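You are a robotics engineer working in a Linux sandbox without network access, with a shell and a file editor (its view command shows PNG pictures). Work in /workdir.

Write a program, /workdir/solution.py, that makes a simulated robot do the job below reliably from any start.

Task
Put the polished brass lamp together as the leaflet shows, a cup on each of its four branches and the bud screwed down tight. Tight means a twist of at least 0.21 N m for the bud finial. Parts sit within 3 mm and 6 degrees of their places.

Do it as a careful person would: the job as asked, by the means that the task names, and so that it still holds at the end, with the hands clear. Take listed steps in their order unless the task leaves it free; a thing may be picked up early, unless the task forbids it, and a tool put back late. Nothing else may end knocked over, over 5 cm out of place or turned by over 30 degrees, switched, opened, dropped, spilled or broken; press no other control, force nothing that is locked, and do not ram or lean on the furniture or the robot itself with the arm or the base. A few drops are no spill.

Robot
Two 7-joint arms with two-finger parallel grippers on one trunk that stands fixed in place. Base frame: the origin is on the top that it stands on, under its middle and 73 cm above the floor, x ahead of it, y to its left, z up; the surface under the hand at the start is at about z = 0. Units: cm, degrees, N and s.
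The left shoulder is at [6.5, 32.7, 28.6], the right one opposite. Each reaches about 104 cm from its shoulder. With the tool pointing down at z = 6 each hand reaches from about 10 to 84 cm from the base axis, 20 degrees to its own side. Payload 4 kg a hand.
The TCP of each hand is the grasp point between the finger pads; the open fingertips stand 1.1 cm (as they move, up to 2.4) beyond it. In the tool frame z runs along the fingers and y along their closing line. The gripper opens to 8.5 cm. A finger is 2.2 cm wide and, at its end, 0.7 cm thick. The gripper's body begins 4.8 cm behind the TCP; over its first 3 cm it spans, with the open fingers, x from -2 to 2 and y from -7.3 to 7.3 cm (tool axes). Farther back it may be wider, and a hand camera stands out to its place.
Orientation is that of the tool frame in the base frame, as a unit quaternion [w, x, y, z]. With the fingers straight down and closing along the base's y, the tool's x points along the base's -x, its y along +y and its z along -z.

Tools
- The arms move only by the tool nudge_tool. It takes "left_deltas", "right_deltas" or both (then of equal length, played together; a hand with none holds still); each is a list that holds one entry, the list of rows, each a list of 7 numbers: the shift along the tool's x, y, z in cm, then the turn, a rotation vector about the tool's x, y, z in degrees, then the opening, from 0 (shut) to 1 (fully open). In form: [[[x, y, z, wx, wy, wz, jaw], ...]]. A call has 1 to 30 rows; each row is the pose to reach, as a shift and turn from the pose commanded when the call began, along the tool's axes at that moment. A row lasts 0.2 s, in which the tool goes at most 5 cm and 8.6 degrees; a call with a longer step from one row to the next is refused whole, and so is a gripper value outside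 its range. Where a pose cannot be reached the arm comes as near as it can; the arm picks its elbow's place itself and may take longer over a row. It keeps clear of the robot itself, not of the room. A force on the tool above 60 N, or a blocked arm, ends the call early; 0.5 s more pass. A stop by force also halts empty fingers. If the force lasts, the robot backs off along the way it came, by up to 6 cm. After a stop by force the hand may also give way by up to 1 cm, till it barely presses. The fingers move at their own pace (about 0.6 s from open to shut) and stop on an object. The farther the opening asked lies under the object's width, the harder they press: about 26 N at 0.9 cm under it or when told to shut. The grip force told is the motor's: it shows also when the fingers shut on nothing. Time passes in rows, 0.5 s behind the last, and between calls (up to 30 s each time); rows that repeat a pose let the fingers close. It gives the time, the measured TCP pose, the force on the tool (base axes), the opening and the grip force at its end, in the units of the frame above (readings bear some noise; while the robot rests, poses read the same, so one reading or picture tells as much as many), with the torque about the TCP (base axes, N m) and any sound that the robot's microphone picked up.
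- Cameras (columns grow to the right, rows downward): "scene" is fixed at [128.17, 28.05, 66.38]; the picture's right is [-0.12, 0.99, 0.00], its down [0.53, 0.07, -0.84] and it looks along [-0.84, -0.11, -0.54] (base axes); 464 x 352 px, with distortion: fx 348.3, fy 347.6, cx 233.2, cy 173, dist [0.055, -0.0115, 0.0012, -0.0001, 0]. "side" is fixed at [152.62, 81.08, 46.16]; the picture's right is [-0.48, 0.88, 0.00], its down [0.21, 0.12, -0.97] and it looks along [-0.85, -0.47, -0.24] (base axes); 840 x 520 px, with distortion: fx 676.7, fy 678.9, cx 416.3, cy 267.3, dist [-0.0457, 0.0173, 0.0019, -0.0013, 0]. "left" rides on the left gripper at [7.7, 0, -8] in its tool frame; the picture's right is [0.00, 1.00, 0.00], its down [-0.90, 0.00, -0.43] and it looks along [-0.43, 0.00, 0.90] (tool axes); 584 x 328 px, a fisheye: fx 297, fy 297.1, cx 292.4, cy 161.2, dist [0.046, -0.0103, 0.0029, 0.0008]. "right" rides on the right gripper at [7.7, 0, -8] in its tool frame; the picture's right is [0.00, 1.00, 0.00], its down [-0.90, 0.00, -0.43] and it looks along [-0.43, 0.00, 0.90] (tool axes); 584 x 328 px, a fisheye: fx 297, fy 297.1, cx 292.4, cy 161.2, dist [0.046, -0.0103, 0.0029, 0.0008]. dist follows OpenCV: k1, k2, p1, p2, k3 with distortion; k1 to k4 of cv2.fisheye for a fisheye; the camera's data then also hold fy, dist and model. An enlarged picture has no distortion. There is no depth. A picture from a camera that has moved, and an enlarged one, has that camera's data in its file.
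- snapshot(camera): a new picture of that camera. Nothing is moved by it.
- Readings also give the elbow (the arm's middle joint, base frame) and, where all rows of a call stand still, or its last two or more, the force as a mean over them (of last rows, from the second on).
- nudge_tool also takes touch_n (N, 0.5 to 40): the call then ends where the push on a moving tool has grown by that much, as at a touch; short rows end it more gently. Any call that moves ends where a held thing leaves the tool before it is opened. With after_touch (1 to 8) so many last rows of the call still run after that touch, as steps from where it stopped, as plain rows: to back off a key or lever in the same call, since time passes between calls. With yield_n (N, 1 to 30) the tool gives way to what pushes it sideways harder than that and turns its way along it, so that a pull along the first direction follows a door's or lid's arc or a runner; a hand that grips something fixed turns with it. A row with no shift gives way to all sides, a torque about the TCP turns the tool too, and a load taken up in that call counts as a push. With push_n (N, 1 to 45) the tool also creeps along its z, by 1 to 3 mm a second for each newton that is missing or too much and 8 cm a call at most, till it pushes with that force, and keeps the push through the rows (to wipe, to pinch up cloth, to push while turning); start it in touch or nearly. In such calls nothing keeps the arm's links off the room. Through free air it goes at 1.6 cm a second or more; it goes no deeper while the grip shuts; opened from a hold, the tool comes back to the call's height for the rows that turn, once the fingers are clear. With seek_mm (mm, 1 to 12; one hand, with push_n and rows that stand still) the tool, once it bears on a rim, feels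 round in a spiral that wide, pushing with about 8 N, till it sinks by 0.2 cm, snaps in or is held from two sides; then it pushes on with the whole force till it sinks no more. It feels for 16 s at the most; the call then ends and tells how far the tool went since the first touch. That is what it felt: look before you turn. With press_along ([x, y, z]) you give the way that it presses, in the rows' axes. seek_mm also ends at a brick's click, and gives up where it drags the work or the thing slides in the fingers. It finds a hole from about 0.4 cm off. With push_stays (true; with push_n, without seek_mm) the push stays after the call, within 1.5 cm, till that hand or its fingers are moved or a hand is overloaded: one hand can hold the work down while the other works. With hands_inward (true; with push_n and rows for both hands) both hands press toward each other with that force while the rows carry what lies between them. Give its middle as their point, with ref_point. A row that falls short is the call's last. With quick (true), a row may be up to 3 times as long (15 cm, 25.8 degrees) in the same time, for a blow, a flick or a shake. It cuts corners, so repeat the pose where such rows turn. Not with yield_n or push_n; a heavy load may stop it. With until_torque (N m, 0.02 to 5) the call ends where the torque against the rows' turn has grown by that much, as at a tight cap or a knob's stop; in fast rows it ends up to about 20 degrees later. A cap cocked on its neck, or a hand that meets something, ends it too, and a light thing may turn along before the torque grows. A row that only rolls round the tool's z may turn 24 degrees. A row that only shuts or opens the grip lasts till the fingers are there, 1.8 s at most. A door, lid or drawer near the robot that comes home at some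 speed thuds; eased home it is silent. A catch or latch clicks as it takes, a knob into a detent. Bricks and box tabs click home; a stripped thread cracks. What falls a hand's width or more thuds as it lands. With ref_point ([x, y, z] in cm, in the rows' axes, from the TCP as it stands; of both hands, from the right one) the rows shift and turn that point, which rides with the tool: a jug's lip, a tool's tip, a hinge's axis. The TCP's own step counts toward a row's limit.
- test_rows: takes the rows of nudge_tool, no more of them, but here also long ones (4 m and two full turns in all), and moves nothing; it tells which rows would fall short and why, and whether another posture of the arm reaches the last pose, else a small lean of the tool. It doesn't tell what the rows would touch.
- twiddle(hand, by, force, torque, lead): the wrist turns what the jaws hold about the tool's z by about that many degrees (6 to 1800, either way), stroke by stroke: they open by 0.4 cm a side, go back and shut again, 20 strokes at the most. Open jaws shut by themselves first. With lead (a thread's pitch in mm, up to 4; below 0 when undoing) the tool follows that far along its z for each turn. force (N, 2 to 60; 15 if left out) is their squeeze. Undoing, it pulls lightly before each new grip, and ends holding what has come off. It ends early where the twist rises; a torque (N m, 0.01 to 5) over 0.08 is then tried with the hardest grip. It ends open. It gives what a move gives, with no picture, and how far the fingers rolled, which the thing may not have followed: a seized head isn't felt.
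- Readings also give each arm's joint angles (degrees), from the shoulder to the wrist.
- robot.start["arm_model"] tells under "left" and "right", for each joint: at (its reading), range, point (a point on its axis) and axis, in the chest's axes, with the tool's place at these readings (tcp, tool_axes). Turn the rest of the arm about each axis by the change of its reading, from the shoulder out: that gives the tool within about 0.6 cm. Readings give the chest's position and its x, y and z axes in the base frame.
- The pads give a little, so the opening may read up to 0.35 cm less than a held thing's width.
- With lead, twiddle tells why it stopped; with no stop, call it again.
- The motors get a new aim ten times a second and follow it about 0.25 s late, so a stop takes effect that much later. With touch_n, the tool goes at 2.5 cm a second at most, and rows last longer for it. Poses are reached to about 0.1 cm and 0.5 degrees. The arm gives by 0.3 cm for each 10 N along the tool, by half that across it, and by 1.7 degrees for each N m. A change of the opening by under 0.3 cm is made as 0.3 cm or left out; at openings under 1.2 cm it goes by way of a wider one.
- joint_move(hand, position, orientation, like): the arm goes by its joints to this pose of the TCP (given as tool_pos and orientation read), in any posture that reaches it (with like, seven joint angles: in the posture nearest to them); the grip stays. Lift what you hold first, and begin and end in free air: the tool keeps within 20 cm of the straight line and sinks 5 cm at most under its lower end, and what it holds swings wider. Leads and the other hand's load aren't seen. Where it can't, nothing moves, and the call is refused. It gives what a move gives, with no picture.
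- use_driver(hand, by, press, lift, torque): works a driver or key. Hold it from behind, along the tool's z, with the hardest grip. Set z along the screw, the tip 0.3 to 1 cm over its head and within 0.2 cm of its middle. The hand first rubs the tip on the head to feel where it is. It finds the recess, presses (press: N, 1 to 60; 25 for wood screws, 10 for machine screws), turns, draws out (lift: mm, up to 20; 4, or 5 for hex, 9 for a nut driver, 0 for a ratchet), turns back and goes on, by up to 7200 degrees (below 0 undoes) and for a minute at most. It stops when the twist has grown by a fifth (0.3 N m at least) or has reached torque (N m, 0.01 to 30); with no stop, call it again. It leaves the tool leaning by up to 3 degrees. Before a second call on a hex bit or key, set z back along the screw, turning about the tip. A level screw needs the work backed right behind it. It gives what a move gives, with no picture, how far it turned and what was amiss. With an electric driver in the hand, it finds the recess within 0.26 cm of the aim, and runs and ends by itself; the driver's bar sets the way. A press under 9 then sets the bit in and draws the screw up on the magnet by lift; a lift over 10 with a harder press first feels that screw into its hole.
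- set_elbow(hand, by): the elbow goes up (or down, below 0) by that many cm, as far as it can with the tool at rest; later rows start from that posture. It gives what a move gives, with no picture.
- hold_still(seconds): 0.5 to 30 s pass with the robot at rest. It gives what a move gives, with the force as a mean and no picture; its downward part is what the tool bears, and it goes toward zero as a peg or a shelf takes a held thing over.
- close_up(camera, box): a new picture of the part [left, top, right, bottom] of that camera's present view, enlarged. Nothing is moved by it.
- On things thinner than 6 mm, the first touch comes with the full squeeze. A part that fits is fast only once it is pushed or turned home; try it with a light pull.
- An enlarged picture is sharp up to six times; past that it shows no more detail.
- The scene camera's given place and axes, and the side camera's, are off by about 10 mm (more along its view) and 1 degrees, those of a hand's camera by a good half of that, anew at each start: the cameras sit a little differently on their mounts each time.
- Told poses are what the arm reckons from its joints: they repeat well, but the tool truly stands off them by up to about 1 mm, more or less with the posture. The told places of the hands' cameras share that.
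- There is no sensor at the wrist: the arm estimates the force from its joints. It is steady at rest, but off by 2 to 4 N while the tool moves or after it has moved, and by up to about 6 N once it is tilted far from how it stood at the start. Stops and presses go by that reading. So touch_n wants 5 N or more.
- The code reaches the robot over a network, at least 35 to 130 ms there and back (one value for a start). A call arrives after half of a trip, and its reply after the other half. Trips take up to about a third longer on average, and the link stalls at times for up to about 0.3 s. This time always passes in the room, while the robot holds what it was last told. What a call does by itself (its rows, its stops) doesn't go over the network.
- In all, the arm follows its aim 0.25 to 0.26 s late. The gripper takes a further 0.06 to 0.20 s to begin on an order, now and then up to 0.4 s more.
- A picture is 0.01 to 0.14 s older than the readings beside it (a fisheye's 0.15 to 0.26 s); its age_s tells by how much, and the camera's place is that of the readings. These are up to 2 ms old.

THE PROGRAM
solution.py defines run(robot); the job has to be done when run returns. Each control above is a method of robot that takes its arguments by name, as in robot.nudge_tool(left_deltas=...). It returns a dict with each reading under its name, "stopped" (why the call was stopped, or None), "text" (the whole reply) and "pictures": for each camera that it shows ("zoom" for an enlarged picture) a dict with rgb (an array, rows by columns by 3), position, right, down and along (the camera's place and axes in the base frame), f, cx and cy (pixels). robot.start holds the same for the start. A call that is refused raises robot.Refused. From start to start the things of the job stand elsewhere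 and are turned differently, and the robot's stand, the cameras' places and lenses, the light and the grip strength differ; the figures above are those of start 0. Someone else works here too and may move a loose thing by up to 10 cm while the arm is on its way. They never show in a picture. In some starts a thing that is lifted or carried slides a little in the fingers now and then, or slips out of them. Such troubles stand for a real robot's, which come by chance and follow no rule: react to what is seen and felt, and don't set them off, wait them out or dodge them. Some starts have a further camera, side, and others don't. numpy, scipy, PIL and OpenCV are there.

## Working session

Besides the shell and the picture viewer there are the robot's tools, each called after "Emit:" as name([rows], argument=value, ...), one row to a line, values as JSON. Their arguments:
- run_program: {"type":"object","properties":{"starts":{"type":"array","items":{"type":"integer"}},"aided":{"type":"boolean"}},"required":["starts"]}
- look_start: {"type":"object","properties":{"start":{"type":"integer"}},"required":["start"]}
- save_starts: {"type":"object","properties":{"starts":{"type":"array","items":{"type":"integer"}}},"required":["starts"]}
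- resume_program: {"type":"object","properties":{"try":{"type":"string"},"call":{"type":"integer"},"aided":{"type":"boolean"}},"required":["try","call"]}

Start 0 reads:
clock: 0.0
left_tool_pos: [42.44, 33.97, 32.34]
left_orientation: [0.001, 0.0, 1.0, 0.0]
left_wrist_force: [0.0, 0.0, 0.0]
left_wrist_torque: [0.0, 0.0, 0.0]
left_grip_width: 8.53
left_grasp_force: 0.0
left_joint angles: [119.4, -40.9, 76.5, 96.5, 39.6, 93.7, 136.1]
left_elbow: [20.19, 56.1, 60.82]
right_tool_pos: [45.58, -5.81, 26.07]
right_orientation: [-0.001, 0.001, 1.0, 0.001]
right_wrist_force: [0.0, 0.0, 0.0]
right_wrist_torque: [0.0, 0.0, 0.0]
right_grip_width: 8.53
right_grasp_force: 0.0
right_joint angles: [20.6, 27.3, -21.5, 81.6, 10.0, 73.1, 137.0]
right_elbow: [24.09, -26.8, 66.11]
chest position: [0.0, 0.01, 28.59]
chest axes: [[1.0, 0.0, 0.0], [0.0, 1.0, 0.0], [0.0, 0.0, 1.0]]
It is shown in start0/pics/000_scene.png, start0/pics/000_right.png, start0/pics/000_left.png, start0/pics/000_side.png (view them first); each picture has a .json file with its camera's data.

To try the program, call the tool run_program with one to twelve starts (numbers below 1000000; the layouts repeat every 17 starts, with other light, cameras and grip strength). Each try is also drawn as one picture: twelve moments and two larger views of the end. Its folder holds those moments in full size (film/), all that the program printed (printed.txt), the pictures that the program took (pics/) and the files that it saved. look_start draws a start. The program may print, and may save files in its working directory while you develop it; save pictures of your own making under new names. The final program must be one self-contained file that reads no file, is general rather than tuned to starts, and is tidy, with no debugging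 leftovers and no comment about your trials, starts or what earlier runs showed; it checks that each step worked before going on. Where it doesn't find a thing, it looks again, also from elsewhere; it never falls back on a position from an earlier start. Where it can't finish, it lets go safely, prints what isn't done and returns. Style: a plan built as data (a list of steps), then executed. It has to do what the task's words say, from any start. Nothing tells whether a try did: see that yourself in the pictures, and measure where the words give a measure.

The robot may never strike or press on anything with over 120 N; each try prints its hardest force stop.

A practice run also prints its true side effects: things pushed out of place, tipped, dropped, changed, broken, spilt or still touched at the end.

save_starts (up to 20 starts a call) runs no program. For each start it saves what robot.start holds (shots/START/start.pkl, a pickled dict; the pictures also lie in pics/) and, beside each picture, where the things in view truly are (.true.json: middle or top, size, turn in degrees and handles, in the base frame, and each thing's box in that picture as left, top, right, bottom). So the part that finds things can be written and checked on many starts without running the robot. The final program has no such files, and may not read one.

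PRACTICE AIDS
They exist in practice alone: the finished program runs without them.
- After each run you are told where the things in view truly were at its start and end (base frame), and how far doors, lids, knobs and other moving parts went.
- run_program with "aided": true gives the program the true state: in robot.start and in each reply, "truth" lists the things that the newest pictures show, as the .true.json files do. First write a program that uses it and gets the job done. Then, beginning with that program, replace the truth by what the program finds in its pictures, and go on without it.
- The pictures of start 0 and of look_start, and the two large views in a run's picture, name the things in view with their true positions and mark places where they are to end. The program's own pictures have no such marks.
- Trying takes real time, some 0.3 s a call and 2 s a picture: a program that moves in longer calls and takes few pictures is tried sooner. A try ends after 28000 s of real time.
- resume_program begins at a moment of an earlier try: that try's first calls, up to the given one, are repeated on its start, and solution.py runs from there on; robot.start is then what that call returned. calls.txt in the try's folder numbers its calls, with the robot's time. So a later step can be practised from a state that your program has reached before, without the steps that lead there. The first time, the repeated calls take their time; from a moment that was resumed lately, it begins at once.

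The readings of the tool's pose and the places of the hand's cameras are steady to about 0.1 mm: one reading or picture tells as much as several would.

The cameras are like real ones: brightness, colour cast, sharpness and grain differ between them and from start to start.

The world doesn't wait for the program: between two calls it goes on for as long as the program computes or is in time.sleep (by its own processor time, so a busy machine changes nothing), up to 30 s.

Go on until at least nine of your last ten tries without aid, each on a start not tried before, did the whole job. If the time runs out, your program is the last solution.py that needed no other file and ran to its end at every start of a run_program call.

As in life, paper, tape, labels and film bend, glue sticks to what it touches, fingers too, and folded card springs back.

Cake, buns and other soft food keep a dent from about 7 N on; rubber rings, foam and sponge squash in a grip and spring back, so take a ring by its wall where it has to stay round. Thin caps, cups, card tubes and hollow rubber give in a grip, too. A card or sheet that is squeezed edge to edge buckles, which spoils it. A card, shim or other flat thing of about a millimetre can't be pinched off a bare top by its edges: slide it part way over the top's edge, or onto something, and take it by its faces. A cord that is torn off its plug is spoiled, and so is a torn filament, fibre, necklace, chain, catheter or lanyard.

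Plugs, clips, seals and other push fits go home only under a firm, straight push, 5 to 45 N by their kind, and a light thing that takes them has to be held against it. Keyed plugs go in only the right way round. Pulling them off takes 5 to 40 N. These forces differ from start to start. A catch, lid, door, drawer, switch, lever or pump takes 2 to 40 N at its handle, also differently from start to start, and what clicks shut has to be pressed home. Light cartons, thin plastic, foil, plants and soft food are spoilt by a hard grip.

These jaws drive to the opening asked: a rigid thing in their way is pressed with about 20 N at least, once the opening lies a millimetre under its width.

```bash
cd /workdir; ls -laR . | head -60; cat start0/pics/*.json; nproc; free -g; python3 -V; pip list 2>/dev/null
```

```text
.:
total 16
drwxr-xr-x  4 agent agent 4096 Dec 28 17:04 .
drwxr-xr-x 22 root  root  4096 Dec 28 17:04 ..
drwxr-xr-x  2 agent agent 4096 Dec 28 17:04 pics
drwxr-xr-x  3 agent agent 4096 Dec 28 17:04 start0

./pics:
total 8
drwxr-xr-x 2 agent agent 4096 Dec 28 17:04 .
drwxr-xr-x 4 agent agent 4096 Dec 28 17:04 ..

./start0:
total 12
drwxr-xr-x 3 agent agent 4096 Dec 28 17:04 .
drwxr-xr-x 4 agent agent 4096 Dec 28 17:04 ..
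drwxr-xr-x 2 agent agent 4096 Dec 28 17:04 pics

./start0/pics:
total 1544
drwxr-xr-x 2 agent agent   4096 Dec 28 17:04 .
drwxr-xr-x 3 agent agent   4096 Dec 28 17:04 ..
-rw-r--r-- 1 agent agent    268 Jan  1  1970 000_left.json
-rw-r--r-- 1 agent agent 280896 Jan  1  1970 000_left.png
-rw-r--r-- 1 agent agent    266 Jan  1  1970 000_right.json
-rw-r--r-- 1 agent agent 263131 Jan  1  1970 000_right.png
-rw-r--r-- 1 agent agent    273 Jan  1  1970 000_scene.json
-rw-r--r-- 1 agent agent 269727 Jan  1  1970 000_scene.png
-rw-r--r-- 1 agent agent    274 Jan  1  1970 000_side.json
-rw-r--r-- 1 agent agent 735482 Jan  1  1970 000_side.png
{"position": [34.73, 33.97, 40.25], "right": [-0.0009, 1.0, -0.0018], "down": [0.9029, 0.0016, 0.4297], "along": [0.4297, -0.0011, -0.9029], "f": 297.0, "cx": 292.4, "cy": 161.2, "fy": 297.1, "dist": [0.046, -0.0103, 0.0029, 0.0008], "model": "fisheye", "age_s": 0.17}{"position": [37.86, -5.89, 34.12], "right": [0.0016, 1.0, -0.0], "down": [0.9042, -0.0014, 0.4272], "along": [0.4272, -0.0007, -0.9042], "f": 297.0, "cx": 292.4, "cy": 161.2, "fy": 297.1, "dist": [0.046, -0.0103, 0.0029, 0.0008], "model": "fisheye", "age_s": 0.184}{"position": [128.17, 28.05, 66.38], "right": [-0.1245, 0.9922, 0.0], "down": [0.5313, 0.0667, -0.8446], "along": [-0.838, -0.1052, -0.5355], "f": 348.3, "cx": 233.2, "cy": 173.0, "fy": 347.6, "dist": [0.055, -0.0115, 0.0012, -0.0001, 0], "model": "radial", "age_s": 0.033}{"position": [152.62, 81.08, 46.16], "right": [-0.4839, 0.8751, 0.0], "down": [0.2122, 0.1173, -0.9702], "along": [-0.849, -0.4694, -0.2424], "f": 676.7, "cx": 416.3, "cy": 267.3, "fy": 678.9, "dist": [-0.0457, 0.0173, 0.0019, -0.0013, 0], "model": "radial", "age_s": 0.021}2
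               total        used        free      shared  buff/cache   available
Mem:               3           0           3           0           0           3
Swap:              0           0           0
Python 3.13.15
```

View /workdir/start0/pics/000_scene.png

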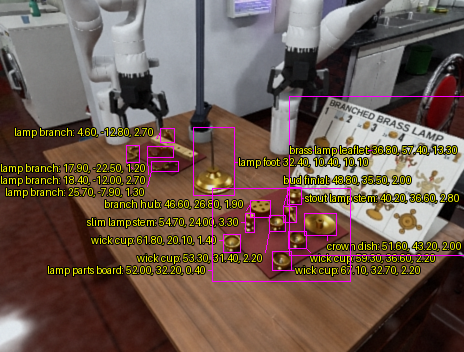

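View /workdir/start0/pics/000_right.png

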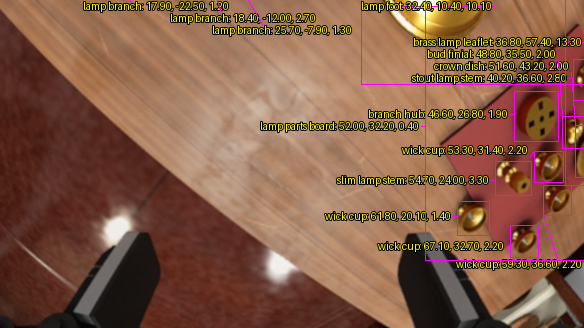

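View /workdir/start0/pics/000_left.png

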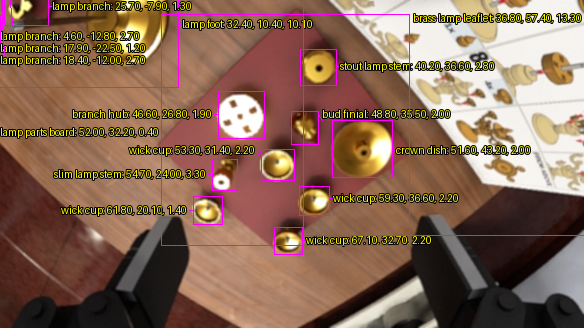

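View /workdir/start0/pics/000_side.png

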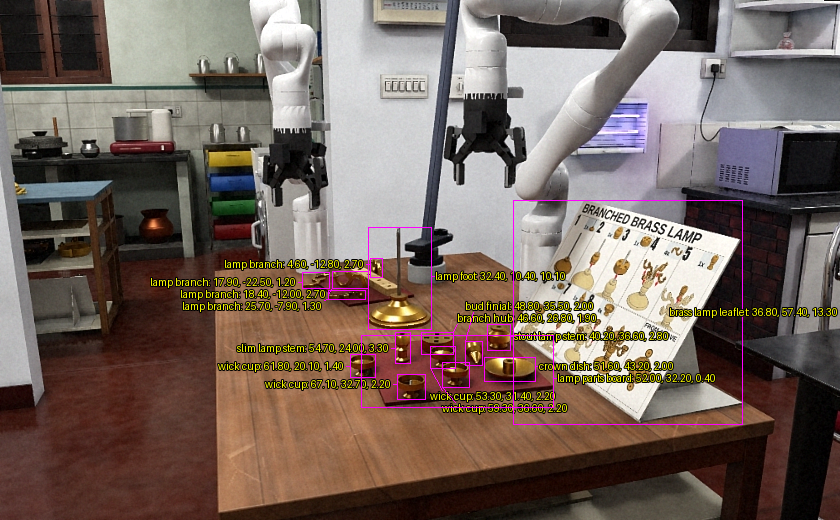

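Emit:
save_starts(starts=[0,1,2,3,4,5,6,7,8,9,10,11,12,13,14,15,16])

```text
shots/0: start.pkl, pics/000_scene.true.json, pics/000_right.true.json, pics/000_left.true.json, pics/000_side.true.json
shots/1: start.pkl, pics/000_scene.true.json, pics/000_right.true.json, pics/000_left.true.json, pics/000_side.true.json
shots/2: start.pkl, pics/000_scene.true.json, pics/000_right.true.json, pics/000_left.true.json, pics/000_side.true.json
shots/3: start.pkl, pics/000_scene.true.json, pics/000_right.true.json, pics/000_left.true.json, pics/000_side.true.json
shots/4: start.pkl, pics/000_scene.true.json, pics/000_right.true.json, pics/000_left.true.json, pics/000_side.true.json
shots/5: start.pkl, pics/000_scene.true.json, pics/000_right.true.json, pics/000_left.true.json, pics/000_side.true.json
shots/6: start.pkl, pics/000_scene.true.json, pics/000_right.true.json, pics/000_left.true.json, pics/000_side.true.json
shots/7: start.pkl, pics/000_scene.true.json, pics/000_right.true.json, pics/000_left.true.json, pics/000_side.true.json
shots/8: start.pkl, pics/000_scene.true.json, pics/000_right.true.json, pics/000_left.true.json, pics/000_side.true.json
shots/9: start.pkl, pics/000_scene.true.json, pics/000_right.true.json, pics/000_left.true.json, pics/000_side.true.json
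shots/10: start.pkl, pics/000_scene.true.json, pics/000_right.true.json, pics/000_left.true.json, pics/000_side.true.json
shots/11: start.pkl, pics/000_scene.true.json, pics/000_right.true.json, pics/000_left.true.json, pics/000_side.true.json
shots/12: start.pkl, pics/000_scene.true.json, pics/000_right.true.json, pics/000_left.true.json, pics/000_side.true.json
shots/13: start.pkl, pics/000_scene.true.json, pics/000_right.true.json, pics/000_left.true.json, pics/000_side.true.json
shots/14: start.pkl, pics/000_scene.true.json, pics/000_right.true.json, pics/000_left.true.json, pics/000_side.true.json
shots/15: start.pkl, pics/000_scene.true.json, pics/000_right.true.json, pics/000_left.true.json, pics/000_side.true.json
shots/16: start.pkl, pics/000_scene.true.json, pics/000_right.true.json, pics/000_left.true.json, pics/000_side.true.json
```

```bash
cd /workdir; ls -R shots | head -40; cat shots/0/pics/*scene*.true.json; python3 -c "
import cv2, scipy, numpy; print(cv2.__version__, scipy.__version__, numpy.__version__)
import pkgutil; print([m.name for m in pkgutil.iter_modules() if 'site-packages' in str(m.module_finder) or 'dist-packages' in str(m.module_finder)])"; which gcc g++ cc
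```

```text
shots:
0
1
10
11
12
13
14
15
16
2
3
4
5
6
7
8
9

shots/0:
pics
start.pkl

shots/0/pics:
000_left.json
000_left.png
000_left.true.json
000_right.json
000_right.png
000_right.true.json
000_scene.json
000_scene.png
000_scene.true.json
000_side.json
000_side.png
000_side.true.json

shots/1:
pics
start.pkl
{"time_s": 0.0, "things": [{"name": "lamp foot", "centre": [32.4, 10.4, 10.1], "size": [13.6, 13.6, 20.2], "yaw": -60.0, "tilt": 0, "foot_top_z": [0.0, 20.2], "box": [193, 127, 234, 195]}, {"name": "stout lamp stem", "centre": [40.2, 36.6, 2.8], "size": [4.3, 4.3, 4.0], "yaw": -137.0, "tilt": 0, "foot_top_z": [0.8, 4.8], "box": [287, 187, 301, 204]}, {"name": "branch hub", "centre": [46.6, 26.8, 1.9], "size": [6.0, 6.0, 2.2], "yaw": 115.0, "tilt": 0, "foot_top_z": [0.8, 3.0], "box": [250, 200, 270, 217]}, {"name": "slim lamp stem", "centre": [54.7, 24.0, 3.3], "size": [2.6, 2.6, 5.0], "yaw": 35.0, "tilt": 0, "foot_top_z": [0.8, 5.8], "box": [245, 213, 254, 232]}, {"name": "crown dish", "centre": [51.6, 43.2, 2.0], "size": [8.6, 8.6, 2.4], "yaw": 41.0, "tilt": 0, "foot_top_z": [0.8, 3.2], "box": [304, 213, 336, 235]}, {"name": "lamp branch", "centre": [4.6, -12.8, 2.7], "size": [8.7, 1.8, 5.2], "yaw": -135.0, "tilt": 11, "foot_top_z": [-0.8, 6.1], "box": [160, 128, 174, 142]}, {"name": "lamp branch", "centre": [17.9, -22.5, 1.2], "size": [8.7, 1.8, 5.2], "yaw": -157.0, "tilt": 83, "foot_top_z": [-0.3, 2.8], "box": [126, 145, 139, 162]}, {"name": "lamp branch", "centre": [18.4, -12.0, 2.7], "size": [8.7, 1.8, 5.2], "yaw": -77.0, "tilt": 11, "foot_top_z": [-0.8, 6.1], "box": [147, 146, 173, 157]}, {"name": "lamp branch", "centre": [25.7, -7.9, 1.3], "size": [8.7, 1.8, 5.2], "yaw": 125.0, "tilt": 85, "foot_top_z": [-0.2, 2.8], "box": [151, 161, 178, 171]}, {"name":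 "wick cup", "centre": [53.3, 31.4, 2.2], "size": [4.4, 4.2, 2.8], "yaw": 41.0, "tilt": 0, "foot_top_z": [0.8, 3.6], "box": [269, 215, 285, 231]}, {"name": "wick cup", "centre": [59.3, 36.6, 2.2], "size": [4.4, 4.2, 2.8], "yaw": 41.0, "tilt": 0, "foot_top_z": [0.8, 3.6], "box": [288, 231, 306, 248]}, {"name": "wick cup", "centre": [61.8, 20.1, 1.4], "size": [4.4, 4.2, 2.8], "yaw": -133.0, "tilt": 0, "foot_top_z": [0.0, 2.8], "box": [223, 234, 240, 252]}, {"name": "wick cup", "centre": [67.1, 32.7, 2.2], "size": [4.4, 4.2, 2.8], "yaw": 55.0, "tilt": 0, "foot_top_z": [0.8, 3.6], "box": [272, 251, 291, 270]}, {"name": "bud finial", "centre": [48.8, 35.5, 2.0], "size": [3.1, 3.1, 5.2], "yaw": 77.0, "tilt": 106, "foot_top_z": [-0.5, 4.5], "box": [283, 206, 296, 222]}, {"name": "lamp parts board", "centre": [52.0, 32.2, 0.4], "size": [26.0, 28.0, 0.8], "yaw": 41.0, "tilt": 0, "foot_top_z": [0.0, 0.8], "box": [212, 188, 350, 281]}, {"name": "brass lamp leaflet", "centre": [36.8, 57.4, 13.3], "size": [42.0, 19.3, 26.5], "yaw": 47.0, "tilt": 0, "foot_top_z": [0.0, 26.5], "box": [289, 96, 471, 255]}]}4.12.0 1.16.1 2.3.5
['OpenGL', 'PIL', 'absl', 'etils', 'fsspec', 'glfw', 'importlib_resources', 'mujoco', 'numpy', 'scipy', 'typing_extensions', 'zipp']which: no gcc in (/usr/local/sbin:/usr/local/bin:/usr/sbin:/usr/bin:/sbin:/bin)
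which: no g++ in (/usr/local/sbin:/usr/local/bin:/usr/sbin:/usr/bin:/sbin:/bin)
which: no cc in (/usr/local/sbin:/usr/local/bin:/usr/sbin:/usr/bin:/sbin:/bin)
```

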